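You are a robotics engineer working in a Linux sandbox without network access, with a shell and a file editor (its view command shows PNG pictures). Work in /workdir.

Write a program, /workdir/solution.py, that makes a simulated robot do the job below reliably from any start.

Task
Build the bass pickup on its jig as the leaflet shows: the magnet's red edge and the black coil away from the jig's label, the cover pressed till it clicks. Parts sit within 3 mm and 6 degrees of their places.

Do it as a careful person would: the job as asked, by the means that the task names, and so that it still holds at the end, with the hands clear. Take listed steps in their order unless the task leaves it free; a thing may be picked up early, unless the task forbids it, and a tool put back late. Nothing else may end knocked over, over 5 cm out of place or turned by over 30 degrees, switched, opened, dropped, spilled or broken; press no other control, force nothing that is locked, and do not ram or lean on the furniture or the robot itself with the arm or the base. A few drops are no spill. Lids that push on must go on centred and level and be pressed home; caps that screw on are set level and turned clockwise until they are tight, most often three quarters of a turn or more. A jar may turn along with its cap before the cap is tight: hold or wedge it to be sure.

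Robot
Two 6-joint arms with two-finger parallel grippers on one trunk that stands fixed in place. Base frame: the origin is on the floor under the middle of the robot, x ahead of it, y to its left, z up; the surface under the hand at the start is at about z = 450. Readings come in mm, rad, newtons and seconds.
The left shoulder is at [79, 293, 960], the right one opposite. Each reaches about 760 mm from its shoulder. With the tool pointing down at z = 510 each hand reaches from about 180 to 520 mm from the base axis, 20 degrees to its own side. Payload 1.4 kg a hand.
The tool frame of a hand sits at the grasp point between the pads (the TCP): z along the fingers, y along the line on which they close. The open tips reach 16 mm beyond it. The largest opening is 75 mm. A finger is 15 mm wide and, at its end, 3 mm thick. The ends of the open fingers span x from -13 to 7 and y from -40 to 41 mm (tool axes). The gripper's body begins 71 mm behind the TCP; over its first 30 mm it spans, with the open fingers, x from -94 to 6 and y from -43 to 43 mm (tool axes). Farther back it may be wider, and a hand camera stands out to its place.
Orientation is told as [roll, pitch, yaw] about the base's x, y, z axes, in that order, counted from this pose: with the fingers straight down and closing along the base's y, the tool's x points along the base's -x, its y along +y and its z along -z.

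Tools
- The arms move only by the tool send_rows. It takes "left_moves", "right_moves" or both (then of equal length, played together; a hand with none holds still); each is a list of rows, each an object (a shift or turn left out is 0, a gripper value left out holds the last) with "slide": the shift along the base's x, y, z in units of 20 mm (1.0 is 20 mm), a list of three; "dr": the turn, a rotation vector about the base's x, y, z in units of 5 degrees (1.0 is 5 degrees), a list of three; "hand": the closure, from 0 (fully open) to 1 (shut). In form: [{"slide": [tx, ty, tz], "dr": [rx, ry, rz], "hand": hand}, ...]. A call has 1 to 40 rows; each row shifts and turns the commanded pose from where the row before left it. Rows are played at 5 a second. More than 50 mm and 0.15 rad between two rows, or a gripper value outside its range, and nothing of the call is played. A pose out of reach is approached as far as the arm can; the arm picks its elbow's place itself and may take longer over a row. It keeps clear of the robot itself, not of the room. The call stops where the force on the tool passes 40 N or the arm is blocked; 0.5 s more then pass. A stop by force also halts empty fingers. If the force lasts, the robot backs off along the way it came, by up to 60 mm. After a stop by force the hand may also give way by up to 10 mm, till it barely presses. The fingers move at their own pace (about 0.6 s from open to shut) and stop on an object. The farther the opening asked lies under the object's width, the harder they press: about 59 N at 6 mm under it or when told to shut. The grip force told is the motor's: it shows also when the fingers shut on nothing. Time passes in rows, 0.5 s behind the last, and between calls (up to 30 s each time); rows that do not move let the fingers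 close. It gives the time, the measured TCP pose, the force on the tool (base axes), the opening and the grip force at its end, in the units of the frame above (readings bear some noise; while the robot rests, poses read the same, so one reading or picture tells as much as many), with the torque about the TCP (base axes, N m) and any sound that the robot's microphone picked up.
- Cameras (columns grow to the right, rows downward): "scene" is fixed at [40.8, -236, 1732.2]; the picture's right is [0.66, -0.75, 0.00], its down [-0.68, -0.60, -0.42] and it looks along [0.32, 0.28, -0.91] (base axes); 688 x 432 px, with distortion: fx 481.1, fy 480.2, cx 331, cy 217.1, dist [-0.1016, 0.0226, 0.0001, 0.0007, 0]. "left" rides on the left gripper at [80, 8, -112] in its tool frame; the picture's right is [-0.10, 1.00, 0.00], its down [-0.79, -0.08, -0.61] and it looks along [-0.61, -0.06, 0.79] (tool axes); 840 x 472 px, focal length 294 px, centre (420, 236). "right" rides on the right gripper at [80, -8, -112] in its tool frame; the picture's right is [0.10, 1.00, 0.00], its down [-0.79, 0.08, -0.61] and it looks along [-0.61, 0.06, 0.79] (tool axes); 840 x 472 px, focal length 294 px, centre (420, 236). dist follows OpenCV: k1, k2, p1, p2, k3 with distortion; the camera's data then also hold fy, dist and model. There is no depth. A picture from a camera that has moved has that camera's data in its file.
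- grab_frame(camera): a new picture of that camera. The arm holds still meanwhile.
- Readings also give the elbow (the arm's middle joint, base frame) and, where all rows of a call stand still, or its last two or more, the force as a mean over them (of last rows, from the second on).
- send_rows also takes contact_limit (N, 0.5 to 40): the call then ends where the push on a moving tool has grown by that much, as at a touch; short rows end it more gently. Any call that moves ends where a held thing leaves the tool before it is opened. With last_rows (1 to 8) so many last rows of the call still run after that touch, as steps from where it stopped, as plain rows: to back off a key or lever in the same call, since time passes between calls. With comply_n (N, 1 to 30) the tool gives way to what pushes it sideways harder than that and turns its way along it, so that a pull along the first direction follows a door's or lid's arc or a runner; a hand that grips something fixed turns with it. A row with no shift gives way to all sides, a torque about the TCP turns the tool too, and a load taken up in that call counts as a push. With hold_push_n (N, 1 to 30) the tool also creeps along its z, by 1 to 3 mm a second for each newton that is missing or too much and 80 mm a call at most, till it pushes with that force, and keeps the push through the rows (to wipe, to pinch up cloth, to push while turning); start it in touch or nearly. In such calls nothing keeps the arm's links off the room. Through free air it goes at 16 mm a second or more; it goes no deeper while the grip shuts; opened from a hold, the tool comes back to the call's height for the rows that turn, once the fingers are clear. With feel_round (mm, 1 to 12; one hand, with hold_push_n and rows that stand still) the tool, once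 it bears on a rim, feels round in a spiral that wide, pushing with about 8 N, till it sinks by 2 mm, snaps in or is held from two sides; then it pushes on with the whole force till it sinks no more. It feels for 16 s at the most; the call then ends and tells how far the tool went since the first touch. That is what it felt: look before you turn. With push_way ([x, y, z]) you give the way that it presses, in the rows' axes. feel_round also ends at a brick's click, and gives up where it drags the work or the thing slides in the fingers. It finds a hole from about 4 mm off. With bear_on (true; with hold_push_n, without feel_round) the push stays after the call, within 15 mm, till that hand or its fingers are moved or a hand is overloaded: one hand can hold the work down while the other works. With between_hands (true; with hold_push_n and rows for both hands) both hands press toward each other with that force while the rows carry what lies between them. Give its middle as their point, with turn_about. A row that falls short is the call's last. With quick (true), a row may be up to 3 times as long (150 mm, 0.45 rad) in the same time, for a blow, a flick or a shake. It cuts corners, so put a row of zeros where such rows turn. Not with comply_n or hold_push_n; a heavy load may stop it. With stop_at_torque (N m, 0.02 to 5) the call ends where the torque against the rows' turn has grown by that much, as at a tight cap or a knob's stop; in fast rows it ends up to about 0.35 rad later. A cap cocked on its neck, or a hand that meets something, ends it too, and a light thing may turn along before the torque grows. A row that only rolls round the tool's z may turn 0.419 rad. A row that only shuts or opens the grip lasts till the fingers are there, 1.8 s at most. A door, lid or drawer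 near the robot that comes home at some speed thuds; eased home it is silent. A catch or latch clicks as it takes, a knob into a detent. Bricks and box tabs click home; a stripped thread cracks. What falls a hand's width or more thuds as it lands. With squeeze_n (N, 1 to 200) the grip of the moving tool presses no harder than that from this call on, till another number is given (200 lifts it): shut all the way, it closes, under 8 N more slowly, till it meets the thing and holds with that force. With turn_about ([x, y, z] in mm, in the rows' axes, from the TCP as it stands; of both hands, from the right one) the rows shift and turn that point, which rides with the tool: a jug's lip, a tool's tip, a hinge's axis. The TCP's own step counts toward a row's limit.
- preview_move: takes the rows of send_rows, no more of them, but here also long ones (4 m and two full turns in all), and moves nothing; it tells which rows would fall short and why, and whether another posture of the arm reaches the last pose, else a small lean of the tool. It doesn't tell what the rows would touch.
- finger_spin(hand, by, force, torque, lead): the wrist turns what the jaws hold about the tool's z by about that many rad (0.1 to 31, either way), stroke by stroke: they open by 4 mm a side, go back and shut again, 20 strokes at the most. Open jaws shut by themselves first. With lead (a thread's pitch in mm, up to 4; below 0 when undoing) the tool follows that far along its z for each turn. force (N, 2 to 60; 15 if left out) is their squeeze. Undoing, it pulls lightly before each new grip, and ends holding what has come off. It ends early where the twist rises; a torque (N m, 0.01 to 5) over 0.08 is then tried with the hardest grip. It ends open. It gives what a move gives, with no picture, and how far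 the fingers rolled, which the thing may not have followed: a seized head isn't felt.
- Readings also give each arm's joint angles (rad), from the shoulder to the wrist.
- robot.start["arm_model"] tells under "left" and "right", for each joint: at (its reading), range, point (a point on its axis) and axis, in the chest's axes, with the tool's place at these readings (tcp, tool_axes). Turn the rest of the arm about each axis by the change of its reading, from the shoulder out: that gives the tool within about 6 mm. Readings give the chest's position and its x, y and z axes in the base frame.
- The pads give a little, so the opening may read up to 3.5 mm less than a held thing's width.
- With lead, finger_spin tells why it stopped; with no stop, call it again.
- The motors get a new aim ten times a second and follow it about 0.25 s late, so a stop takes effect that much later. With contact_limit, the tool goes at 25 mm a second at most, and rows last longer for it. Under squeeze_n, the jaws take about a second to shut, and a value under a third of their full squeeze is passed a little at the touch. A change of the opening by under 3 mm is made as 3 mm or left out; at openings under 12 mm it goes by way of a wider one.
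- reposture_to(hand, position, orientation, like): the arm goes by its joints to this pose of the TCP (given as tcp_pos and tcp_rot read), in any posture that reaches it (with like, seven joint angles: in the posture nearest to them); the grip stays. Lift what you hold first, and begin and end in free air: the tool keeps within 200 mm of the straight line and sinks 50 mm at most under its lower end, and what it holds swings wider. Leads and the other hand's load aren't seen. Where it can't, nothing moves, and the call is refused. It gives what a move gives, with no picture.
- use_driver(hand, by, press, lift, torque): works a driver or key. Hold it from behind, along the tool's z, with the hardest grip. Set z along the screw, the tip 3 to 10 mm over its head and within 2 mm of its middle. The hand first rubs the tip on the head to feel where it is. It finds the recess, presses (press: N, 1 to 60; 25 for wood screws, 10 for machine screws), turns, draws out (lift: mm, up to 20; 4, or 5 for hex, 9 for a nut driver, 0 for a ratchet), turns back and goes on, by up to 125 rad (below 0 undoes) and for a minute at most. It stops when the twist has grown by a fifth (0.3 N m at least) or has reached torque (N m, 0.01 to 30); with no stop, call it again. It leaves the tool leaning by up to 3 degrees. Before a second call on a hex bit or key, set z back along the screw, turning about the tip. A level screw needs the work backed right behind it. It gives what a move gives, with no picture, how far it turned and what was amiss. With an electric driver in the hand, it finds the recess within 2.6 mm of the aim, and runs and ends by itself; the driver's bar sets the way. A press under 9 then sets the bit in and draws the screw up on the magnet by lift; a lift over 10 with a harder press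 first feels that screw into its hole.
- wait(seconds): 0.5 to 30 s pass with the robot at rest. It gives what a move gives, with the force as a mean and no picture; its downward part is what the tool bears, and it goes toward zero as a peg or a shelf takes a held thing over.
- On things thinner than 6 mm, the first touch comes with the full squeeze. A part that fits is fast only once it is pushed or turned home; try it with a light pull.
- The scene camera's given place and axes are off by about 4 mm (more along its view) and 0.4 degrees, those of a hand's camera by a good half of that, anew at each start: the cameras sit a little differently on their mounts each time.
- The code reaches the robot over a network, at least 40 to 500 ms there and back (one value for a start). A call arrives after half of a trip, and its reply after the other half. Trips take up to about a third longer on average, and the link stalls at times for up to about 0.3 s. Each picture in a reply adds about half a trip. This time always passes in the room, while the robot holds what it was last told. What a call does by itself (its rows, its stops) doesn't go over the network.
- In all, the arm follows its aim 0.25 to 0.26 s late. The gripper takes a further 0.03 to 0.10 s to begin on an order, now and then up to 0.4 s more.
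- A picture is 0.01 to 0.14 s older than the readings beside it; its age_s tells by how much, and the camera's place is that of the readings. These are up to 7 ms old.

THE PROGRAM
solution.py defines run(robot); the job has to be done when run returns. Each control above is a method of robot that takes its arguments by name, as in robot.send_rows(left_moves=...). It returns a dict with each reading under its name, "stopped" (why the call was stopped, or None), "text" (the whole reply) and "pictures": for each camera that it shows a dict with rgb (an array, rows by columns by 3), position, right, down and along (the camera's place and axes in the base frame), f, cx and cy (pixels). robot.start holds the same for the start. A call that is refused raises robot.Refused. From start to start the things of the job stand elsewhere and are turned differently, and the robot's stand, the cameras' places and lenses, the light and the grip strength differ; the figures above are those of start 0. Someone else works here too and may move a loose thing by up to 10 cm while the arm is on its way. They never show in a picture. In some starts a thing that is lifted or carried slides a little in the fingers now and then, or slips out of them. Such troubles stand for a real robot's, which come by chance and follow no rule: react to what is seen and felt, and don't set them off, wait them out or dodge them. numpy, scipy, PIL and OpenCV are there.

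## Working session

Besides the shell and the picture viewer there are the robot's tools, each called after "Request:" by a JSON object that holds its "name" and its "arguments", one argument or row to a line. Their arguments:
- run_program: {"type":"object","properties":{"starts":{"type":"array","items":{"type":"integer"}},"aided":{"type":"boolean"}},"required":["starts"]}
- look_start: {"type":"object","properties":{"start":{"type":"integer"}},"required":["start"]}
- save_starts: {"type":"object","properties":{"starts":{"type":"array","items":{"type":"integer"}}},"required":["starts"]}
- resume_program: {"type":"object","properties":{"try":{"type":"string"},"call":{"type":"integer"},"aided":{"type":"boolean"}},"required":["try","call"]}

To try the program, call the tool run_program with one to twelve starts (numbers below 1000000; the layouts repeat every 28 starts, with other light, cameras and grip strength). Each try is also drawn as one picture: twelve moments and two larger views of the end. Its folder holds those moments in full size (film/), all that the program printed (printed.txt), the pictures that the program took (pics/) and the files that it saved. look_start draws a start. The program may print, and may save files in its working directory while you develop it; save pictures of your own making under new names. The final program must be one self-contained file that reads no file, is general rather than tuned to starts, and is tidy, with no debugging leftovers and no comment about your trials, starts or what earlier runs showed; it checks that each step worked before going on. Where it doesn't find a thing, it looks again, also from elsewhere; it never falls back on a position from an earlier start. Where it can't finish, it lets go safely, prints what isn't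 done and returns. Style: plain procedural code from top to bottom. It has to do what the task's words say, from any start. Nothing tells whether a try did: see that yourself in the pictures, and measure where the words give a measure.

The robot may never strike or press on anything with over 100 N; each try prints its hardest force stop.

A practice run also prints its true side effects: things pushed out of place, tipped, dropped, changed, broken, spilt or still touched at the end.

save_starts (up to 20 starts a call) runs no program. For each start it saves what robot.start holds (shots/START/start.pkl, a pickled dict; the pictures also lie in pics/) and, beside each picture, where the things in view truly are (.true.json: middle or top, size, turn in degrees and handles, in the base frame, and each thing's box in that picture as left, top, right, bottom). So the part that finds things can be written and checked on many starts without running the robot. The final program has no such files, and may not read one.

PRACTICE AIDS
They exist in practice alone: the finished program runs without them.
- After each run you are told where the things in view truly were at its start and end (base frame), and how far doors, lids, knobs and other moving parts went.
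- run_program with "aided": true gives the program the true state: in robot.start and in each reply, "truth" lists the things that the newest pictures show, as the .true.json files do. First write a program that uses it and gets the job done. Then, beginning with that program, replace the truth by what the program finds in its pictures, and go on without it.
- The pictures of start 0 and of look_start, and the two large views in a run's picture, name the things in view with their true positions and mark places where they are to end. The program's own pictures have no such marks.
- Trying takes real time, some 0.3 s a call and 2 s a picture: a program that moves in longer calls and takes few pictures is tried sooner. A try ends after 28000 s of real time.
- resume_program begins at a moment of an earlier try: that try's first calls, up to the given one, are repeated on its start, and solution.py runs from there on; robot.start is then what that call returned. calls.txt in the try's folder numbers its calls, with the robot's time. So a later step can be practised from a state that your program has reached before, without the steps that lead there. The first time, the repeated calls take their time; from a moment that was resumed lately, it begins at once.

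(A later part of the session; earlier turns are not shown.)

```bash
cd /workdir && cat src/e_find.py
```

```text
# ---------------------------------------------------------------- finding things

CELL = 2.0
GRID = np.stack(np.meshgrid(np.arange(150, 790, CELL), np.arange(-340, 428, CELL), [BENCH_Z],
                            indexing="ij"), -1)[:, :, 0]
ON_BENCH = spread([10, 10, 0.2], [0.1, 0.1, 10])
PROPPED = spread(10, 10)
STANDING = spread([5, 5, 0.3], [0.2, 0.2, 0.01])
FALLEN = spread(4, [10, 10, 0.01])
ON_GUIDES = spread([0.6, 0.6, 3], [2, 2, 0.7])
KNOWN = spread(0.25, 0.15)

CREAM, BLACK, WOOD, RED = (0.55, 0.5, 0.3), (-0.9, -0.9, -0.85), (0.4, 0.15, -0.25), (0.3, -1.0, -1.0)
COIL_HOLES = [(4, 4, x, 0, BLACK) for x in POLE_HOLES]
LOOKS = {   # kind of shape, heights of the face that is looked for, its patches (half sizes, middle, tone)
    "rack": ("rack", (12,), [(76, 34, 0, 0, WOOD)]
             + [(4, 4, x, j * 20, BLACK) for x in (-54, -18, 18, 54) for j in BOTH]),
    "cover": ("cover", (23,), [(50, 28, 0, 0, BLACK)]),
    "ring": ("ring", (11,), [(66, 37, 0, 0, CREAM), (50, 28, 0, 0, (0, 0, 0))]),
    "cream coil": ("coil", (12,), [(44, 11, 0, 0, CREAM)] + COIL_HOLES),
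    "black coil": ("coil", (12,), [(44, 11, 0, 0, BLACK)]),
    "magnet": ("magnet", (8,), [(36, 6.5, 0, 0, BLACK), (36, 2.5, 0, 4.5, RED)]),
    "plate": ("plate", (11, 15, 19), [(44, 3, 0, j * 21, WOOD) for j in BOTH]),
    "rest": ("rest", (7,), [(5, 30, i * 30, 0, WOOD) for i in BOTH] + [(25, 6, 0, 0, WOOD)]),
}


def add_thing(name, kind, pose, freedom=ON_BENCH):
    """Notes a thing; its freedom is the covariance of the ways in which it can lie otherwise."""
    THINGS[name] = {"name": name, "kind": kind, "shape": SHAPES[kind], "pose": pose, "prior": pose,
                    "spread": freedom, "freedom": freedom, "loose": kind in GRIPS}
    return THINGS[name]


def settle(thing):
    thing.update(prior=thing["pose"], spread=KNOWN)


def tones(view, colours):
    """Colours of the picture as logarithms, counted from the colour of the bench."""
    if "bench" not in view:
        pixels = project(view, GRID[40:220:4, 60:320:4].reshape(-1, 3))
        seen = sample(view["rgb"], pixels)[sample(view["free"], pixels)]
        view["bench"] = np.median(seen if len(seen) else view["rgb"].reshape(-1, 3), axis=0).astype(np.float32)
    return np.log((colours + np.float32(10)) / (view["bench"] + 10))


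def smooth(view):
    return cv2.GaussianBlur(view["rgb"], (0, 0), 0.7)


def tones_at(view, points):
    return tones(view, sample(smooth(view), project(view, points)))


def blueness(view):
    return np.clip((cv2.transform(tones(view, smooth(view)), np.array([[-1, 0, 1]])) - 0.3) / 0.25, 0, 1)


def label_in_front(views, jig):
    """Whether the jig's face at -y is less blue in its middle than toward its ends, unless it cannot be seen."""
    along = np.arange(-78, 79, 3.0)
    points = carry(jig["pose"], np.c_[along, np.full(len(along), -45), np.full(len(along), 7.5)])
    paler = []
    for view in views:
        eye = carry(inv(jig["pose"]), view["pose"][:3, 3])
        if eye[1] + 45 < -0.25 * norm(eye) and in_sight(view, points, jig).mean() > 0.7:
            blue = tones_at(view, points) @ [-1, 0, 1]
            paler.append(np.median(blue[abs(along) > 42]) - np.median(blue[abs(along) < 33]))
    return len(paler) < 2 or np.median(paler) > 0.15


def find_jig(views):
    """Finds the blue jig and calibrates both arms on its outline. The label ends up at the jig's -y."""
    votes, looks = 0, 1
    for view in views:
        pixels = project(view, GRID + 16 * UP)
        votes = votes + sample(blueness(view) * view["free"], pixels)
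        looks = looks + sample(view["free"], pixels)
    count, labels, stats, _ = cv2.connectedComponentsWithStats((votes / looks > 0.4).astype(np.uint8))
    if count < 2 or stats[1:, 4].max() * CELL ** 2 < 7000:
        return False
    spots = GRID[labels == 1 + stats[1:, 4].argmax()][:, :2]
    long_way = np.linalg.eigh(np.cov(spots.T))[1][:, 1]
    pose = on_bench(*spots.mean(0), np.arctan2(long_way[1], long_way[0]) % np.pi - np.pi)
    jig = add_thing("jig", "jig", pose, spread([30, 30, 0.1], [0.05, 0.05, 10]))
    jig["shape"] = shape_of([outline(85, 45, 14)], [box(1, 1, 0, 1)])
    for view in views:
        view["image"] = (100 * cv2.GaussianBlur(blueness(view), (0, 0), 1.5)).astype(np.uint8)
    adjust(views, [jig], (50, 50, 35, 25, 15, 10), calibrate=True)
    for view in views:
        view["image"] = view["rgb"]
    jig["shape"] = SHAPES["jig"]
    for looseness in (8, 3):
        for view in views:
            align_view(view, jig, looseness)
        adjust(views, [jig], (3, 2.5, 2), calibrate=True, looseness=looseness / 2)
    if not label_in_front(views, jig):
        jig["pose"] = jig["prior"] = jig["pose"] @ spin(2, np.pi)
    return True


def cell_of(points):
    """The column and row in the grid of cells."""
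    return (points - GRID[0, 0])[..., 1::-1] / CELL


def footprint(thing, margin):
    """Which cells lie under the thing."""
    covered = np.zeros(GRID.shape[:2], np.uint8)
    for corners in box_corners(thing["shape"]["boxes"], margin):
        hull = cv2.convexHull(np.round(16 * cell_of(carry(thing["pose"], corners))).astype(np.int32))
        cv2.fillConvexPoly(covered, hull, 1, shift=4)
    return covered > 0


def from_above(view, image, height):
    """An image of the view, laid onto the cells at this height over the bench."""
    lens = np.array([[view["f"], 0, view["centre"][0]], [0, view["f"], view["centre"][1]], [0, 0, 1]])
    cells = np.c_[[0, CELL, 0, 0], [CELL, 0, 0, 0], np.r_[GRID[0, 0] + height * UP, 1]]
    return cv2.warpPerspective(image, lens @ inv(view["pose"])[:3] @ cells, GRID.shape[1::-1],
                               flags=cv2.INTER_LINEAR | cv2.WARP_INVERSE_MAP)


def view_weights(view, height):
    """How much the view tells about each cell: the nearer the more, and nothing where it is hidden."""
    x, y, z = view["pose"][:3, 3]
    away = (GRID[:, :1, 0] - x) ** 2 + (GRID[:1, :, 1] - y) ** 2 + (z - BENCH_Z) ** 2
    ahead = (GRID - view["pose"][:3, 3]) @ view["pose"][:3, 2] > 0
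    return (from_above(view, view["free"].astype(np.uint8), height) * ahead * (200 ** 2 / away) ** 2).astype(np.float32)


def bench_mosaic(views, height):
    """The tones at this height over the bench, counted from those of the bare bench nearby; 0 beyond it."""
    total, weights = 0, 1e-6
    for view in views:
        weight = view_weights(view, height)[..., None]
        total, weights = total + weight * tones(view, from_above(view, smooth(view), height)), weights + weight
    mosaic, bench = total / weights, 0
    for limit in (0.3, 0.2, 0.12):
        bare = (abs(mosaic - bench).max(2) < limit) & (np.ptp(mosaic - bench, axis=2) < limit / 2)
        bare = cv2.morphologyEx((bare & (weights[..., 0] > 0.005)).astype(np.uint8), cv2.MORPH_OPEN, np.ones((5, 5)))
        sums = cv2.GaussianBlur(np.dstack([mosaic * bare[..., None], bare]).astype(np.float32), (0, 0), 20)
        bench = sums[..., :3] / (sums[..., 3:] + 1e-3)
    inside = np.zeros(bare.shape, bool)
    front, right = (np.argmax(counts > 0.25 * counts.max()) for counts in (bare.sum(1), bare.sum(0)))
    inside[max(front - 3, 0):, max(right - 3, 0):] = True
    return ((mosaic - bench) * (inside[..., None] & (weights > 0.005))).astype(np.float32)


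def likely_places(mosaic, patches):
    """The places and turns at which the patches match the mosaic best, with their scores."""
    half = np.abs(np.array([patch[:4] for patch in patches])).reshape(-1, 2, 2).sum(1).max(0) + 7
    cells = int(norm(half) / CELL) + 1
    offsets = CELL * np.stack(np.mgrid[-cells:cells + 1, -cells:cells + 1], -1)
    colour_only = 0.75 * (patches[0][4] == WOOD)
    mosaic = mosaic - colour_only * mosaic.mean(2, keepdims=True)
    size = mosaic.shape[:2]
    spectrum = fft.rfft2(np.roll(np.dstack([mosaic, (mosaic ** 2).sum(2)]), (cells, cells), (0, 1)).transpose(2, 0, 1))
    best, turns = np.zeros(size), np.zeros(size)
    for turn in rad(np.arange(0, 360 if patches[-1][4] == RED else 180, 5)):
        local = offsets @ spin(2, turn)[:2, :2]
        template = np.zeros((4,) + local.shape[:2], np.float32)
        for half_x, half_y, x, y, tone in patches:
            share = np.clip(([half_x, half_y] - abs(local - [x, y])) / CELL + 0.5, 0, 1).prod(2)
            template[:3] += share * (np.reshape(tone, (3, 1, 1)) - template[:3])
        template -= colour_only * template[:3].mean(0)
        template[3] = (abs(local) < half).all(2)
        product = spectrum * fft.rfft2(template, size).conj()
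        match, energy, own = fft.irfft2(product[:3].sum(0)), fft.irfft2(product[3]), (template[:3] ** 2).sum()
        score = match / np.sqrt(own * (np.maximum(energy, 0) + 0.15 * own))
        turns[score > best] = turn
        best = np.maximum(best, score)
    peaks = np.argwhere((best == cv2.dilate(best, np.ones((11, 11)))) & (best > 0.35))
    return [(best[i, j], *GRID[i, j, :2], turns[i, j]) for i, j in peaks]


def best_views(views, thing, count):
    """The views that show most of the thing, and from nearest."""
    worth = [len(visible_edges(view, thing)) / norm(view["pose"][:3, 3] - thing["pose"][:3, 3]) ** 2
             for view in views]
    return [views[k] for k in np.argsort(worth)[::-1][:count] if worth[k] > 0]


def fit_part(name, views, kind, heights, patches):
    """Looks for a large thing by its colours and where it was let go, and checks each guess by its edges.

    Gives for each good fit its rank, the share of its edges that are seen, its kind, its pose and its freedom.
    """
    taken = np.any([footprint(thing, 3) for thing in THINGS.values() if thing["kind"] != "pole"], axis=0)
    places = [place + (height - heights[0],) for height in heights
              for place in likely_places(bench_mosaic(views, height) * ~taken[..., None], patches)]
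    guesses = []
    for match, x, y, turn, lift in sorted(places, reverse=True)[:4]:
        if match > max(places)[0] - 0.15:
            guesses.append((0.5 * match, on_bench(x, y, turn), ON_BENCH, spread([3, 3, 0.2], [0.1, 0.1, 3])))
            guesses.append((0.5 * match - 0.06, on_bench(x, y, turn, lift), PROPPED, spread([3, 3, 4], [4, 4, 3])))
    if name in JOB["let_go"]:
        pose = JOB["let_go"][name]
        floor = support_height(carry(pose, SHAPES[kind]["edges"][:, :3]))
        for height in {floor.max(), floor.mean()}:
            part = {"shape": SHAPES[kind], "pose": on_bench(*pose[:2, 3], heading(pose), height)}
            twist, _ = search(best_views(views, part, 5), part, spread([12, 12, 5], [12, 9, 12]), count=20000)
            guesses.append((0.25, part["pose"] @ twist_pose(twist), PROPPED, spread([3, 3, 1.5], 3)))
    fits = []
    for bonus, pose, freedom, scope in guesses:
        part = {"shape": SHAPES[kind], "pose": pose}
        twist, score = search(best_views(views, part, 5), part, scope, (MEDIUM, FINE), 1200)
        if score > 0.45:
            fits.append((score + bonus, score, kind, pose @ twist_pose(twist), freedom))
    return fits


def find_part(name, views):
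    """Notes a large thing if it is found. One that has been handled may have come to stand on its edge."""
    fits = fit_part(name, views, *LOOKS[name])
    kind = LOOKS[name][0] + " on edge"
    if name in JOB["let_go"] and kind in SHAPES:
        half_x, half_y, top = SHAPES[kind]["size"]
        fits += fit_part(name, views, kind, (top,), [(half_x, half_y, 0, 0, BLACK)])
    if fits:
        _, score, kind, pose, freedom = max(fits, key=lambda fit: fit[0])
        add_thing(name, kind, pose, freedom)["score"] = score


def like_steel(views, point):
    """Whether the views show the point neither black nor coloured."""
    colours = np.reshape([tones_at(view, point) for view in views], (-1, 3))
    return len(views) > 1 and np.median(colours) > -0.7 and np.median(np.ptp(colours, axis=1)) < 0.3


def find_at_place(views, step):
    """Looks for a part on the guides of its step, or seated there."""
    results = []
    for height in np.arange(0.5, step["entry"], 3):
        thing = add_thing(step["name"], step["kind"], THINGS[step["on"]]["pose"] @ shift(*step["at"] + height * UP))
        chosen = best_views(views, thing, 6)
        twist, score = search(chosen, thing, spread([0.4, 0.4, 0.8], [1.5, 1.5, 0.5]), (MEDIUM, FINE), 300, 15)
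        pose = thing["pose"] @ twist_pose(twist)
        if height + twist[2] > -2.5 and (step["kind"] != "pole" or like_steel(chosen, carry(pose, POLE_HEIGHT * UP))):
            results.append((score, pose))
        trace2(step, score, pose, len(results))
        del THINGS[step["name"]]
    score, pose = max(results, key=lambda result: result[0], default=(0, None))
    if score > 0.45:
        add_thing(step["name"], step["kind"], pose, ON_GUIDES)["score"] = score


def find_leaflet(mosaic):
    """The foot of the leaflet is the long straight edge behind the jig where the bench turns white."""
    rise = cv2.Sobel(mosaic.mean(2), -1, 0, 1, ksize=5)
    x, y = THINGS["jig"]["pose"][:2, 3]
    along = np.arange(-150, 150, 4.0)
    feet = []
    for turn in rad(np.arange(-15, 15.1, 0.5)):
        for foot in np.arange(x + 130, GRID[-1, 0, 0], CELL):
            cells = cell_of(np.c_[foot - along * np.tan(turn), y + along, along])
            feet.append((np.percentile(sample(rise, cells), 30), foot, turn))
    strength, foot, turn = max(feet)
    if strength > 1.5:
        settle(add_thing("leaflet", "leaflet", on_bench(foot - 8, y, turn) @ spin(1, rad(22))))


def stray_edges(view):
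    """How dense the edges lie that no known thing accounts for."""
    edge_maps(view)
    edges = view["edges"] / np.float32(255)
    known = np.zeros(edges.shape, np.uint8)
    for thing in THINGS.values():
        points = visible_edges(view, thing)
        for start, end in zip(*(project(view, carry(thing["pose"], points[:, :3] + s * 2 * points[:, 3:])) for s in BOTH)):
            cv2.line(known, start.round().astype(int).tolist(), end.round().astype(int).tolist(), 1, 4)
    return cv2.GaussianBlur(edges * (edges > 0.4) * (known == 0), (0, 0), 3)


def support_height(spots):
    """The top of the known things at these spots of the bench, counted from the bench."""
    heights = np.zeros(len(spots))
    for thing in [thing for thing in THINGS.values() if thing["kind"] not in ("pole", "leaflet")]:
        local = carry(inv(thing["pose"]), spots)[:, None, :2]
        boxes = thing["shape"]["boxes"]
        over = ((local > boxes[:, :2]) & (local < boxes[:, 3:5])).all(2)
        heights = np.maximum(heights, (over * (boxes[:, 5] + thing["pose"][2, 3] - BENCH_Z)).max(1))
    return heights


def fit_pole(views, spot, fallen):
    """The best standing or fallen pole near a spot: its score, pose and freedom."""
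    x, y, floor = spot[0], spot[1], support_height(spot[None])[0]
    poses = [on_bench(x, y, 0, floor)]
    if fallen:
        poses = [on_bench(x, y, turn, floor + POLE_RADIUS + 12.5 * np.sin(slope)) @ spin(1, np.pi / 2 - slope)
                 @ shift(z=-12.5) for turn in rad(np.arange(0, 360, 20)) for slope in rad([0, 22]) if slope or turn < 3]
    pole = {"shape": SHAPES["pole"], "pose": poses[0]}
    views = best_views(views, pole, 7)
    if fallen:
        rough = [search(views, dict(pole, pose=pose), spread([3, 3, 3], 1), (MEDIUM,), 40, 4)[1] for pose in poses]
        pole["pose"] = poses[int(np.argmax(rough))]
    for share in (0.6, 0.25):
        twist, score = search(views, pole, (FALLEN if fallen else STANDING) * share ** 2, (MEDIUM, FINE), 200, 12)
        pole["pose"] = pole["pose"] @ twist_pose(twist)
    middle = carry(pole["pose"], [0, 0, 12.5])
    core = carry(pole["pose"], box_corners(pole["shape"]["boxes"], -3)[0])
    if not like_steel(views, middle) or (core[:, 2] - BENCH_Z < support_height(core) - 1.5).any():
        score = 0.0
    score -= 0.08 * fallen + 0.12 * sum(norm(middle - miss) < 8 for miss in JOB["misses"])
    return score, pole["pose"], FALLEN if fallen else STANDING


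def stray_votes(views, height):
    """How well the views agree, for each cell at this height, on edges that belong to nothing known."""
    weights = [np.sqrt(view_weights(view, height)) for view in views]
    votes = sum(weight * from_above(view, np.minimum(stray_edges(view), 0.15), height)
                for view, weight in zip(views, weights)) / (sum(weights) + 0.3)
    votes = cv2.GaussianBlur(votes, (0, 0), 1)
    votes -= cv2.morphologyEx(votes, cv2.MORPH_OPEN, np.ones((15, 15)))
    for thing in THINGS.values():
        if thing["kind"] not in ("rack", "rest", "jig"):
            votes[footprint(thing, 2)] = 0
    return votes


def standing_votes(views, cells):
    """How well the views show a standing pole on each of the cells."""
    edges = facing_edges(SHAPES["pole"], np.array([150, 0, 200]))[::2]
    spots = GRID[cells] + support_height(GRID[cells])[:, None] * UP
    total, weights = np.zeros(len(spots)), np.full(len(spots), 0.3)
    for view in views:
        weight = np.sqrt(view_weights(view, 15))[cells]
        seen = weight > 0.15
        toward = view["pose"][:3, 3] - spots[seen]
        poses = spin(2, np.arctan2(toward[:, 1], toward[:, 0]))
        poses[:, :3, 3] = spots[seen]
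        total[seen] += weight[seen] * edge_support(view, poses, edges, FINE) / len(edges)
        weights[seen] += weight[seen]
    votes = np.zeros(GRID.shape[:2])
    votes[cells] = total / weights
    return votes


def best_cells(votes, least, count):
    peaks = np.argwhere((votes == cv2.dilate(votes, np.ones((9, 9)))) & (votes > least))
    return [GRID[i, j] for i, j in sorted(peaks, key=lambda peak: -votes[tuple(peak)])[:count]]


def loose_poles():
    return [thing for thing in THINGS.values() if thing["kind"] == "pole" and thing["loose"]]


def note_poles(fits, least, wanted):
    """Adds the best of the fitted poles until as many as wanted are known."""
    for score, pose, freedom in sorted(fits, key=lambda fit: -fit[0]):
        middle = carry(pose, [0, 0, 12.5])
        apart = [norm(carry(pole["pose"], [0, 0, 12.5]) - middle) for pole in loose_poles()]
        if score > least and len(apart) < wanted and min(apart, default=99) > 9:
            name = next(f"pole {k}" for k in range(1, 99) if f"pole {k}" not in THINGS)
            add_thing(name, "pole", pose, freedom)["score"] = score


def find_poles(views, wanted):
    """Looks for standing poles first, and for fallen ones if some are missing."""
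    cells = stray_votes(views, 23) > 0.012
    wanted += len(loose_poles())
    fits = [fit_pole(views, spot, False) for spot in best_cells(standing_votes(views, cells), 0.1, wanted + 6)]
    note_poles(fits, 0.38, wanted)
    if len(loose_poles()) < wanted:
        spots = best_cells(stray_votes(views, 7), 0.025, 24)
        note_poles(fits + [fit_pole(views, spot, True) for spot in spots], 0.2, wanted)


def map_bench(views):
    """Notes the leaflet and the cells that show bare bench."""
    mosaic = bench_mosaic(views, 0)
    find_leaflet(mosaic)
    bare = (abs(mosaic).max(2) < 0.16) & (mosaic != 0).any(2)
    JOB["bare"] = cv2.morphologyEx(bare.astype(np.uint8), cv2.MORPH_OPEN, np.ones((5, 5))) > 0


def find_everything(views, step):
    """Finds the jig, the fixtures and all parts that are not built in yet. Tells whether there is a jig."""
    for thing in [thing for thing in THINGS.values() if thing["loose"]]:
        del THINGS[thing["name"]]
    if "jig" in THINGS:
        for view in views:
            align_view(view, THINGS["jig"], 3)
        adjust(views, list(THINGS.values()), (3, 2))
        for other in STEPS:
            if other["kind"] == step["kind"] and not done(other) and (other is step or step["kind"] == "pole"):
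                find_at_place(views, other)
    elif not find_jig(views):
        return False
    for name in sorted(LOOKS, key=lambda name: name in JOB["let_go"]):
        if name not in THINGS:
            find_part(name, views)
    adjust(views, list(THINGS.values()), (3, 2, 1.5), calibrate=True)
    map_bench(views)
    find_poles(views, 8 - sum(thing["kind"] == "pole" for thing in THINGS.values()))
    for thing in THINGS.values():
        settle(thing)
    return True
```

```bash
cd /workdir && cat src/f_plan.py
```

```text
# ---------------------------------------------------------------- planning

LEANS = rad(np.arange(-45, 56, 5))
SKEWS = rad([0, 15, -15, 30, -30, 45, -45])
GAPS = (9.0, 6.0, 3.5)      # room between an open finger and the part
DETOUR = 4.0                # cost of setting a part down and gripping it anew
BODY_FRONT, BODY_TOP = 179.0, 908.0
BULK = box_corners([[-94, -43, -110, 8, 43, -71], [-94, -30, -71, -70, 30, -50], [66, -21, -130, 92, 21, -104],
                    [-82, -38, -200, -6, 38, -110]]).reshape(-1, 3)


def gripper_points():
    """Points on the shut gripper, and how far each moves for one mm of opening."""
    points = []
    for z in np.r_[np.arange(FINGER_TIP, -30, -4), -38, -48, -60]:
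        front, back, thickness = (np.interp(-z, -FINGER_PROFILE[:, 0], FINGER_PROFILE[:, k]) for k in (1, 2, 3))
        points += [(x, j * y, z, j / 2) for x in np.linspace(back, front + 0.5, min(2 + int((front - back) / 5), 9))
                   for y in (0, thickness) for j in BOTH]
    points += [tuple(point) + (0,) for point in BULK]
    points += [(x, y, z, 0) for x, z in ((92, -104), (79, -98), (92, -130), (66, -104)) for y in range(-21, 22, 7)]
    return np.array(points)


GRIPPER = gripper_points()


def gripper_at(tools, openings):
    points = GRIPPER[:, :3] + np.multiply.outer(np.multiply.outer(openings, GRIPPER[:, 3]), [0, 1, 0])
    return carry(tools, points)


def clearance(tools, openings, but=None):
    """For each tool pose, the least room between the gripper and the bench or a known thing."""
    points = gripper_at(tools, np.broadcast_to(openings, len(tools))).astype(np.float32)
    margins = 0.03 * np.maximum(FINGER_TIP - 10 - GRIPPER[:, 2], 0)
    room = points[..., 2] - BENCH_Z + 2.5 * (margins == 0)
    for thing in THINGS.values():
        if thing is not but:
            corners = carry(thing["pose"], box_corners(thing["shape"]["boxes"]).reshape(-1, 3))
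            near = ((points > corners.min(0) - 10) & (points < corners.max(0) + 10)).all(-1)
            local, boxes = carry(inv(thing["pose"]), points[near])[:, None], thing["shape"]["boxes"]
            outside = np.maximum(boxes[:, :3] - local, local - boxes[:, 3:])
            away = norm(np.maximum(outside, 0), axis=2) + np.minimum(outside.max(2), 0)
            room[near] = np.minimum(room[near], away.min(1))
    return (room - margins).min(1)


def reach_cost(hand, tools):
    """How near the arm comes to its limits, the bench and the robot's body; infinite beyond them."""
    stack = tools.reshape(-1, 4, 4)
    room = np.minimum(joint_room(joints_for(hand, stack)), joint_room(joints_for(hand, shift(z=50) @ stack)) + 0.02)
    bulk = carry(stack, BULK)
    ahead = np.where(bulk[..., 2] < BODY_TOP + 30, bulk[..., 0], 999).min(1) - BODY_FRONT
    ahead = np.minimum(ahead, stack[:, 0, 3] - BODY_FRONT)
    above = bulk[..., 2].min(1) - BENCH_Z
    cost = 0.15 / np.maximum(room, 1e-3) + np.maximum(1 - ahead / 12, 0) ** 2 + np.maximum(1 - above / 12, 0) ** 2
    return np.where((room > 0.03) & (ahead > -10) & (above > 2), cost, np.inf).reshape(tools.shape[:-2])


def pose_cost(hand, tools, openings, but=None):
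    """The cost of reach and of tight room together."""
    cost = reach_cost(hand, tools)
    able = np.isfinite(cost)
    room = clearance(tools[able], np.broadcast_to(openings, cost.shape)[able], but)
    cost[able] += np.where(room > 0, 3 * np.maximum(1 - room / 4.5, 0) ** 2, np.inf)
    return cost


def lean_cost(tools):
    """An upright hand sees best where a part goes."""
    return ((np.arcsin(-tools[..., 2, 0]) + rad(5)) / rad(28)) ** 2


def grasps_of(kind):
    """Tool poses in a part's frame, with the widths there and their costs."""
    grasps, widths, costs = [], [], []
    for x, y, z, yaw, width, cost in GRIPS[kind]:
        for turn in (yaw, yaw + np.pi)[:1 if kind == "pole" else 2]:
            for lean in LEANS:
                lift = 5 * abs(np.sin(lean)) * (kind != "pole")
                grasps.append(hand_pose(x, y, z + lift, turn, lean) @ shift(-0.6, 0, -FINGER_TIP))
                widths.append(width)
                costs.append(cost + (x * np.cos(turn) + y * np.sin(turn)) / 30)
    return np.array(grasps), np.array(widths), np.array(costs)


def same_turns(kind):
    """The turns about its upright axis that leave a part as it was."""
    return spin(2, rad(np.arange(0, 360, {"pole": 15, "magnet": 360}.get(kind, 180))))


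def same_poses(thing):
    """The poses that describe the thing equally well: a pole may be rolled, or turned end for end."""
    pose = thing["pose"]
    if thing["kind"] != "pole":
        return pose[None]
    ends = [pose, pose @ shift(z=POLE_HEIGHT) @ spin(0, np.pi)]
    if abs(pose[2, 2]) > 0.95:
        return ends[int(pose[2, 2] < 0)] @ same_turns("pole")
    return np.array([end @ spin(2, np.arctan2(end[2, 1], end[2, 0]) + half) for end in ends for half in (0, np.pi)])


def is_on_edge(thing):
    return thing["kind"].endswith("on edge")


def free_spots(thing):
    """Poses in which the thing could lie on the bare bench, each with a cost for being crowded."""
    taken = ~JOB["bare"] & ~footprint(thing, 10)
    for other in THINGS.values():
        if other is not thing:
            taken |= footprint(other, 0)
    room = cv2.distanceTransform((~taken).astype(np.uint8), cv2.DIST_L2, 3) * CELL
    pitch = 50 if thing["kind"] == "pole" else 25
    spots = np.array([on_bench(x, y, turn) for x in range(270, 560, pitch) for y in range(-300, 301, pitch)
                      for turn in rad(np.arange(0, 360, 30))])
    half_x, half_y = thing["shape"]["size"][:2]
    points = [(x, y, 0) for x in np.linspace(-half_x, half_x, 7) for y in (-half_y, 0, half_y)]
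    margins = sample(room, cell_of(carry(spots, points))).min(1)
    return spots[margins > 14], (30 / margins[margins > 14]) ** 2


def places_for(step):
    """The poses that complete a step, as offsets from the part that it builds on."""
    return shift(*step["at"]) @ same_turns(step["kind"])


def placing_cost(hand, thing, step, grasps, widths):
    """The cost of each way to complete the step (rows) with each grasp (columns)."""
    tools = (THINGS[step["on"]]["pose"] @ places_for(step) @ shift(z=step["drop"] + 1))[:, None] @ grasps
    return pose_cost(hand, tools, widths + 7, thing) + lean_cost(tools) + (np.inf if is_on_edge(thing) else 0)


def stopovers(thing, step):
    """Free spots from which the step can be completed, with the cost of doing so.

    A thing that stands on its edge is set down there tipped so far that it falls flat.
    """
    grasps, widths, costs = grasps_of(thing["kind"])
    spots, crowding = free_spots(thing)
    if is_on_edge(thing):
        rims = [j * thing["shape"]["size"][1] for j in BOTH]
        tipped = np.array([shift(y=y) @ spin(0, -np.sign(y) * rad(50)) @ shift(y=-y) for y in rims])
        return (spots[:, None] @ tipped).reshape(-1, 4, 4), np.repeat(crowding, 2) + DETOUR
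    remaining = np.full(len(spots), np.inf)
    for hand in SIDE:
        placing = placing_cost(hand, thing, step, grasps, widths).min(0) + costs
        best = np.argsort(placing)[:12]
        for turn in same_turns(thing["kind"])[::6]:
            again = reach_cost(hand, spots[:, None] @ turn @ grasps[best])
            remaining = np.minimum(remaining, (again + placing[best]).min(1))
    able = np.isfinite(remaining)
    return spots[able], (remaining + crowding + DETOUR)[able]


def within_reach(hand, tool):
    """Asks the robot whether it could play this pose, coming from above."""
    arm = ARMS[hand]
    q = joints_for(hand, tool)
    goal = tool_at(hand, q - joint_error(hand, q), True)
    path = [arm["command"], joints_for(hand, shift(z=70) @ goal, True)]
    poses = [tool_at(hand, q, True) for q in np.linspace(*path, 5)] + [shift(z=-3) @ goal]
    if np.isnan(poses).any():
        return False
    reply = JOB["robot"].preview_move(**{hand + "_moves": [row_between(a, b) for a, b in zip(poses, poses[1:])]})
    return "would fall short" not in reply["text"]


def choose_grasp(thing, step):
    """The best way to pick the thing up for this step, or None."""
    grasps, widths, costs = grasps_of(thing["kind"])
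    spots, remaining = stopovers(thing, step)
    poses = same_poses(thing)
    options = []
    for hand in SIDE:
        onward = placing_cost(hand, thing, step, grasps, widths).min(0)
        for skew in SKEWS[:1 if thing["kind"] in ("pole", "ring") else None]:
            if abs(skew) / rad(10) + 2 * (skew != 0) > min([option[0] for option in options], default=np.inf):
                break
            approaches = grasps.copy()
            approaches[:, :3, :3] = spin(2, skew)[:3, :3] @ grasps[:, :3, :3]
            approaches[:, :3, 3] = carry(grasps, [[0, 0, FINGER_TIP]])[:, 0] - FINGER_TIP * approaches[:, :3, 2]
            for gap in GAPS:
                openings = np.minimum(widths / np.cos(skew) + 16 * abs(np.tan(skew)) + 2 * gap, FULL_OPENING)
                picking = pose_cost(hand, poses[:, None] @ approaches, openings) + costs
                picking += abs(skew) / rad(10) + 2 * (skew != 0) + 0.3 * lean_cost(grasps) + 3 / gap
                for flat in np.argsort(picking, axis=None)[:60]:
                    p, g = np.unravel_index(flat, picking.shape)
                    if np.isfinite(picking[p, g]):
                        further = onward[g]
                        if further > DETOUR and len(spots):
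                            further = min(further, (reach_cost(hand, spots @ grasps[g]) + remaining).min())
                        options.append((picking[p, g] + further + RNG.uniform(0, JOB["setbacks"]), {
                            "hand": hand, "pose": poses[p], "approach": approaches[g], "grasp": grasps[g],
                            "opening": openings[g], "width": widths[g], "gap": gap}))
    for cost, plan in sorted(options, key=lambda option: option[0])[:25]:
        if np.isfinite(cost) and within_reach(plan["hand"], plan["pose"] @ plan["approach"]):
            return dict(plan, cost=cost)
    return None


def choose_place(hand, step):
    """Where the held thing goes next: a thing to go by, an offset from it, and whether that ends the step."""
    thing = JOB["held"]
    grasp = inv(thing["grip"])
    options = [(cost, THINGS[step["on"]], offset, True) for offset, cost in zip(
        places_for(step), placing_cost(hand, thing, step, grasp[None], thing["width"])[:, 0])]
    if min(option[0] for option in options) > DETOUR:
        spots, remaining = stopovers(thing, step)
        costs = pose_cost(hand, spots @ grasp, thing["width"] + 10, thing) + remaining
        options += [(cost, THINGS["jig"], inv(THINGS["jig"]["pose"]) @ spot, False) for spot, cost in zip(spots, costs)]
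    for cost, base, offset, final in sorted(options, key=lambda option: option[0])[:25]:
        if np.isfinite(cost) and within_reach(hand, base["pose"] @ offset @ shift(z=step["drop"] * final) @ grasp):
            return base, offset, final
    return None
```

```bash
cd /workdir && cat src/g_act.py
```

```text
# ---------------------------------------------------------------- looking and handling

SURVEY = (   # for the left hand: x, y, z, yaw and lean
    (260, 270, 880, 0, -8), (260, 80, 880, 0, -8), (380, 90, 880, 0, -3), (380, 290, 880, 0, -5),
    (500, 290, 870, 0, 0), (530, 110, 870, -10, 15), (540, 230, 860, -80, 10), (420, 130, 910, -90, 0),
    (290, 130, 880, -80, 10), (430, 150, 870, 55, 0), (430, 60, 850, -90, 10), (420, 30, 840, -80, 30),
    (420, 40, 850, -20, 20), (400, 40, 880, 40, 15))
CARRY_Z = BENCH_Z + 56       # everything on the bench is lower than this
HOVER = 4.0
IN_HAND = spread([0.5, 0.15, 1.0], [0.5, 2.0, 0.5])
SLIPPED = spread([2.5, 0.3, 2.5], [0.7, 5.0, 0.7])
PRESENT = {"pole": 0.25}     # the share of its edges that shows a thing to be there


def lowest_point(hand, tool):
    points = gripper_at(tool, ARMS[hand]["opening"])
    if JOB["held"]:
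        corners = box_corners(JOB["held"]["shape"]["boxes"]).reshape(-1, 3)
        points = np.vstack([points, carry(tool @ JOB["held"]["grip"], corners)])
    return points[:, 2].min()


def raised(hand, tool):
    """The pose above this one at which the hand and its load clear everything."""
    return shift(z=max(CARRY_Z - lowest_point(hand, tool), 0)) @ tool


def swing_to(hand, pose, opening=None):
    """Moves over everything on the bench, evenly in the joints."""
    if lowest_point(hand, tool_pose(hand)) < CARRY_Z - 6:
        slide_to(hand, raised(hand, tool_pose(hand)), 8)
    ARMS[hand]["bias"] = np.zeros(6)
    here, there = true_joints(hand), joints_for(hand, pose)
    if np.isnan(there).any():
        return False
    count = 2 + int(max(1.6 * row_size(row_between(tool_at(hand, here), pose)), abs(there - here).max() / 0.1))
    path = np.linspace(here, there, count + 1)[1:]
    higher = joints_for(hand, np.array([raised(hand, tool_at(hand, q)) for q in path]))
    return follow(hand, np.where(np.isnan(higher).any(1)[:, None], path, higher), opening)


def park(hand):
    swing_to(hand, hand_pose(270, SIDE[hand] * 420, 970, 0, 0), FULL_OPENING)


def use(hand):
    """Clears the other hand away."""
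    for other in SIDE:
        if other != hand and tool_pose(other)[2, 3] < 950:
            park(other)


def take_view(hand):
    reply = JOB["robot"].grab_frame(camera=hand)
    listen(reply)
    return make_view(hand, reply["pictures"][hand])


def survey():
    """Tours the bench with both cameras, each time a little differently, and gives the views."""
    views = []
    for hand, side in SIDE.items():
        use(hand)
        for k, stop in enumerate(SURVEY):
            x, y, z, yaw, lean = stop + RNG.uniform(-1, 1, 5) * [10, 25, 5, 10, 3] * (JOB["setbacks"] > 0)
            swing_to(hand, hand_pose(x, side * y, z, rad(side * yaw), rad(lean)), FULL_OPENING * (k % 4 == 0))
            views.append(take_view(hand))
    return views


def near_things(view):
    return [thing for thing in THINGS.values()
            if thing is not JOB["held"] and norm(thing["pose"][:3, 3] - view["pose"][:3, 3]) < 380]


def fit_held(view):
    """Measures how the held thing lies in the fingers."""
    held, tool, bias = JOB["held"], view["tool"], view["bias"]
    view["bias"] = np.zeros(6)
    place_view(view)
    inward = twist_map(inv(held["first grip"]))
    held.update(pose=view["tool"] @ held["grip"], prior=view["tool"] @ held["first grip"],
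                spread=inward @ IN_HAND @ inward.T)
    twist, held["score"] = search([view], held, inward @ SLIPPED @ inward.T, (MEDIUM, FINE), 600, 20)
    held["pose"] = held["pose"] @ twist_pose(twist)
    adjust([view], [held], (2, 1.5, 1.5), looseness=1e-3)
    held["grip"] = inv(view["tool"]) @ held["pose"]
    view["bias"] = bias
    place_view(view)
    held["pose"] = tool @ held["grip"]


def look(hand, sought=None, scope=1.0):
    """Takes a picture and corrects by it the hand's pose, the held thing's and that of a sought thing.

    Gives the share of the sought thing's edges that the picture shows.
    """
    view = take_view(hand)
    if JOB["held"]:
        fit_held(view)
    adjust([view], [thing for thing in near_things(view) if thing is not sought], (5, 3, 2, 1.5), looseness=3)
    score = 0.0
    if sought:
        twist, score = search([view], sought, sought["freedom"] * 0.1 * scope ** 2 + KNOWN, (MEDIUM, FINE), 900, 25)
        if score > PRESENT.get(sought["kind"], 0.45):
            sought["pose"] = sought["pose"] @ twist_pose(twist)
            sought["spread"] = sought["freedom"]
            adjust([view], near_things(view), (2, 1.5), looseness=3)
            settle(sought)
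    ARMS[hand]["bias"] = view["bias"]
    if JOB["held"]:
        JOB["held"]["pose"] = view["tool"] @ JOB["held"]["grip"]
    return score


def still_there(hand, thing, scope=1.0):
    return look(hand, thing, scope) > PRESENT.get(thing["kind"], 0.45)


def holding(hand):
    """Whether the fingers' opening still fits the held thing; if not, it counts as lost."""
    if JOB["held"] and not -4.5 < ARMS[hand]["opening"] - JOB["held"]["width"] < 2.5:
        JOB["let_go"][JOB["held"]["name"]] = work_pose(hand)
        JOB["held"] = None
    return JOB["held"] is not None


def hover_over(hand, pose, height):
    """Slides the work frame to this height over a pose, on the line that the shoulder takes down to it."""
    q = joints_for(hand, pose @ inv(work_frame()))
    if np.isnan(q).any():
        return False
    q[1] += height / joint_effects(hand, q)[1, 2]
    return slide_to(hand, tool_at(hand, q))


def line_up(hand, base, offset, hover, tolerance, slack):
    """Looks and nudges until the work frame hovers so high over a pose, on the line that the shoulder takes to it.

    The pose is an offset from a base thing. The tolerance holds across that line, the slack along it; both
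    are eased from look to look. Tells whether they were met.
    """
    held = JOB["held"]
    span = 20 if not held else held["shape"]["size"][0] * (held["kind"] != "pole")
    for count in range(24):
        if held:
            look(hand)
        if not (holding(hand) if held else still_there(hand, base, 0.5)):
            return False
        goal, here = base["pose"] @ offset, work_pose(hand)
        turn = Rotation.from_matrix(goal[:3, :3] @ here[:3, :3].T).as_rotvec()
        effects = joint_effects(hand, true_joints(hand)) * [1, 1, 1, span] * STEERED[:, None]
        change = np.linalg.lstsq(effects.T, np.r_[(goal - here)[:3, 3], span * turn[2]], rcond=None)[0]
        across = change[3:] @ effects[3:]
        across -= effects[1] * across[2] / effects[1, 2]
        miss, high, ease = norm(across[:2]) + abs(across[3]), (here - goal)[2, 3] - hover, 1.06 ** count
        trace(count, miss, high, turn, across)
        if miss > 9 or norm(turn[:2]) > rad(3.5) * ease:
            hover_over(hand, goal, hover)
        elif abs(high) > slack * ease:
            dip(hand, high - np.sign(high))
        elif miss > tolerance * ease:
            needed = abs(change) * norm(effects, axis=1) > 0.35 * tolerance * ease
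            nudge(hand, np.clip(change, -0.012, 0.012) * needed * WRIST)
        else:
            return True
    return False


def pick(thing, plan):
    """Looks at the thing, straddles it, looks again and grips it. Tells whether it is held."""
    hand, approach = plan["hand"], plan["approach"]
    thing["pose"] = plan["pose"]
    settle(thing)
    use(hand)
    if not swing_to(hand, raised(hand, thing["pose"] @ approach), plan["opening"]):
        return False
    if not still_there(hand, thing):
        JOB["misses"].append(carry(thing["pose"], thing["shape"]["size"] * UP / 2))
        return False
    top = carry(thing["pose"], box_corners(thing["shape"]["boxes"]).reshape(-1, 3))[:, 2].max()
    for height, tolerance, slack in ((top + 5 - lowest_point(hand, thing["pose"] @ approach), plan["gap"] / 3, 3.5),
                                     (0, 1.2, 2.2 if thing["kind"] == "pole" else 1.4)):
        tool = shift(z=height) @ thing["pose"] @ approach
        slide_to(hand, tool)
        if not line_up(hand, thing, inv(thing["pose"]) @ tool @ work_frame(), 0, tolerance, slack):
            return False
    off = pose_twist(inv(work_pose(hand)) @ thing["pose"] @ approach @ work_frame())
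    grip = work_frame() @ twist_pose(off * [1, 0, 1, 0, 1, 0]) @ inv(plan["grasp"] @ work_frame())
    set_fingers(hand, 0)
    thing.update({"grip": grip, "first grip": grip, "width": plan["width"]})
    JOB["held"] = thing
    if holding(hand):
        slide_to(hand, raised(hand, tool_pose(hand)), 6)
    return holding(hand)


def height_over(hand, base, offset):
    """How high the held thing's underside is over its place."""
    return (inv(base["pose"] @ offset) @ work_pose(hand))[2, 3]


def tool_for(base, offset, height):
    return base["pose"] @ offset @ shift(z=height) @ inv(work_frame())


def lower_on(hand, base, offset, step):
    """Lines the held thing up over its guides and lowers it onto them. Tells whether it went on."""
    entry = offset @ shift(z=step["entry"])
    return (hover_over(hand, base["pose"] @ entry, HOVER + 1)
            and line_up(hand, base, entry, HOVER, step["tolerance"], 2.7)
            and dip(hand, height_over(hand, base, entry) + 1.5))


def hook_on(hand, base, offset, step):
    """Hooks the held frame's far corner over its guide, draws it against the guide and lowers the rest.

    Tells whether it went on.
    """
    corner = np.where(inv(work_frame())[:2, 3] > 0, -1, 1)
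    entry = offset @ shift(z=step["entry"])
    hooked = entry @ twist_pose([*4 * corner, 0, -corner[1] * rad(4.5), corner[0] * rad(2.7), 0])
    if not (hover_over(hand, base["pose"] @ hooked, 9) and line_up(hand, base, hooked, 8, step["tolerance"], 2.5)):
        return False
    dip(hand, height_over(hand, base, entry) - 2)
    for _ in range(3):
        draw(hand, (base["pose"] @ entry @ shift(*-5 * corner) - work_pose(hand))[:3, 3])
        if dip(hand, height_over(hand, base, entry) + 1.5):
            return True
    return False


def enter(hand, base, offset, step):
    """Sets the held thing on its guides and takes it down them. Tells whether it is seen to have gone down."""
    if not (hook_on if step["kind"] == "ring" else lower_on)(hand, base, offset, step):
        return False
    slide_to(hand, tool_for(base, offset, step["drop"] - 1.5), 2)
    look(hand)
    return holding(hand) and height_over(hand, base, offset) < step["entry"] - 1.5


def let_go(hand):
    """Opens the fingers as far as there is room, and lifts them away."""
    held = JOB["held"]
    openings = np.minimum(held["width"] + np.array([10, 7, 5]), FULL_OPENING)
    room = clearance(np.tile(shift(z=2) @ tool_pose(hand), (3, 1, 1)), openings, held)
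    held["pose"] = JOB["let_go"][held["name"]] = work_pose(hand)
    set_fingers(hand, openings[np.minimum(room, 1).argmax()])
    JOB["held"] = None
    if is_on_edge(held):
        slide_to(hand, tool_pose(hand) @ shift(z=-25))
    slide_to(hand, raised(hand, tool_pose(hand)), 5)


def place(hand, base, offset, step):
    """Brings the held thing to its place, or without a step to a spot on the bench. Tells whether it got there."""
    held = JOB["held"]
    swing_to(hand, raised(hand, tool_for(base, offset, step["entry"] + 10 if step else 0)))
    for _ in range(6):
        if not holding(hand):
            return False
        look(hand)
        if not step:
            slide_to(hand, tool_for(base, offset, -1.5))
            break
        if enter(hand, base, offset, step):
            break
        if holding(hand):
            slide_to(hand, shift(z=step["entry"] + 12 - height_over(hand, base, offset)) @ tool_pose(hand))
    else:
        return False
    if not holding(hand):
        return False
    let_go(hand)
    held["pose"] = base["pose"] @ offset
    held["freedom"] = STANDING if held["kind"] == "pole" else ON_BENCH
    settle(held)
    return True


def push_home(thing, force):
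    """Presses on the thing's highest part with shut fingertips. Gives the hand that did it, or None."""
    boxes = thing["shape"]["boxes"]
    tops = np.c_[(boxes[:, :2] + boxes[:, 3:5]) / 2, boxes[:, 5]]
    spot = tops[carry(thing["pose"], tops)[:, 2].argmax()]
    options = []
    for hand in SIDE:
        for offset in [hand_pose(*spot, rad(yaw), rad(lean)) for yaw in range(0, 360, 15) for lean in range(-10, 31, 5)]:
            tool = thing["pose"] @ offset @ inv(work_frame())
            cost = pose_cost(hand, (shift(z=6) @ tool)[None], 0)[0]
            if np.isfinite(cost) and not np.isnan(joints_for(hand, tool)).any():
                options.append((cost + abs(joint_effects(hand, joints_for(hand, tool))[3:, 2]).max() / 20, hand, offset))
    if not options:
        return None
    _, hand, offset = min(options, key=lambda option: option[0])
    use(hand)
    swing_to(hand, raised(hand, tool_for(thing, offset, 0)), 0)
    look(hand)
    if hover_over(hand, thing["pose"] @ offset, 8) and line_up(hand, thing, offset, 6, 1.5, 3):
        dip(hand, 10)
        press(hand, force)
    slide_to(hand, raised(hand, tool_pose(hand)), 5)
    set_fingers(hand, FULL_OPENING)
    return hand
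```

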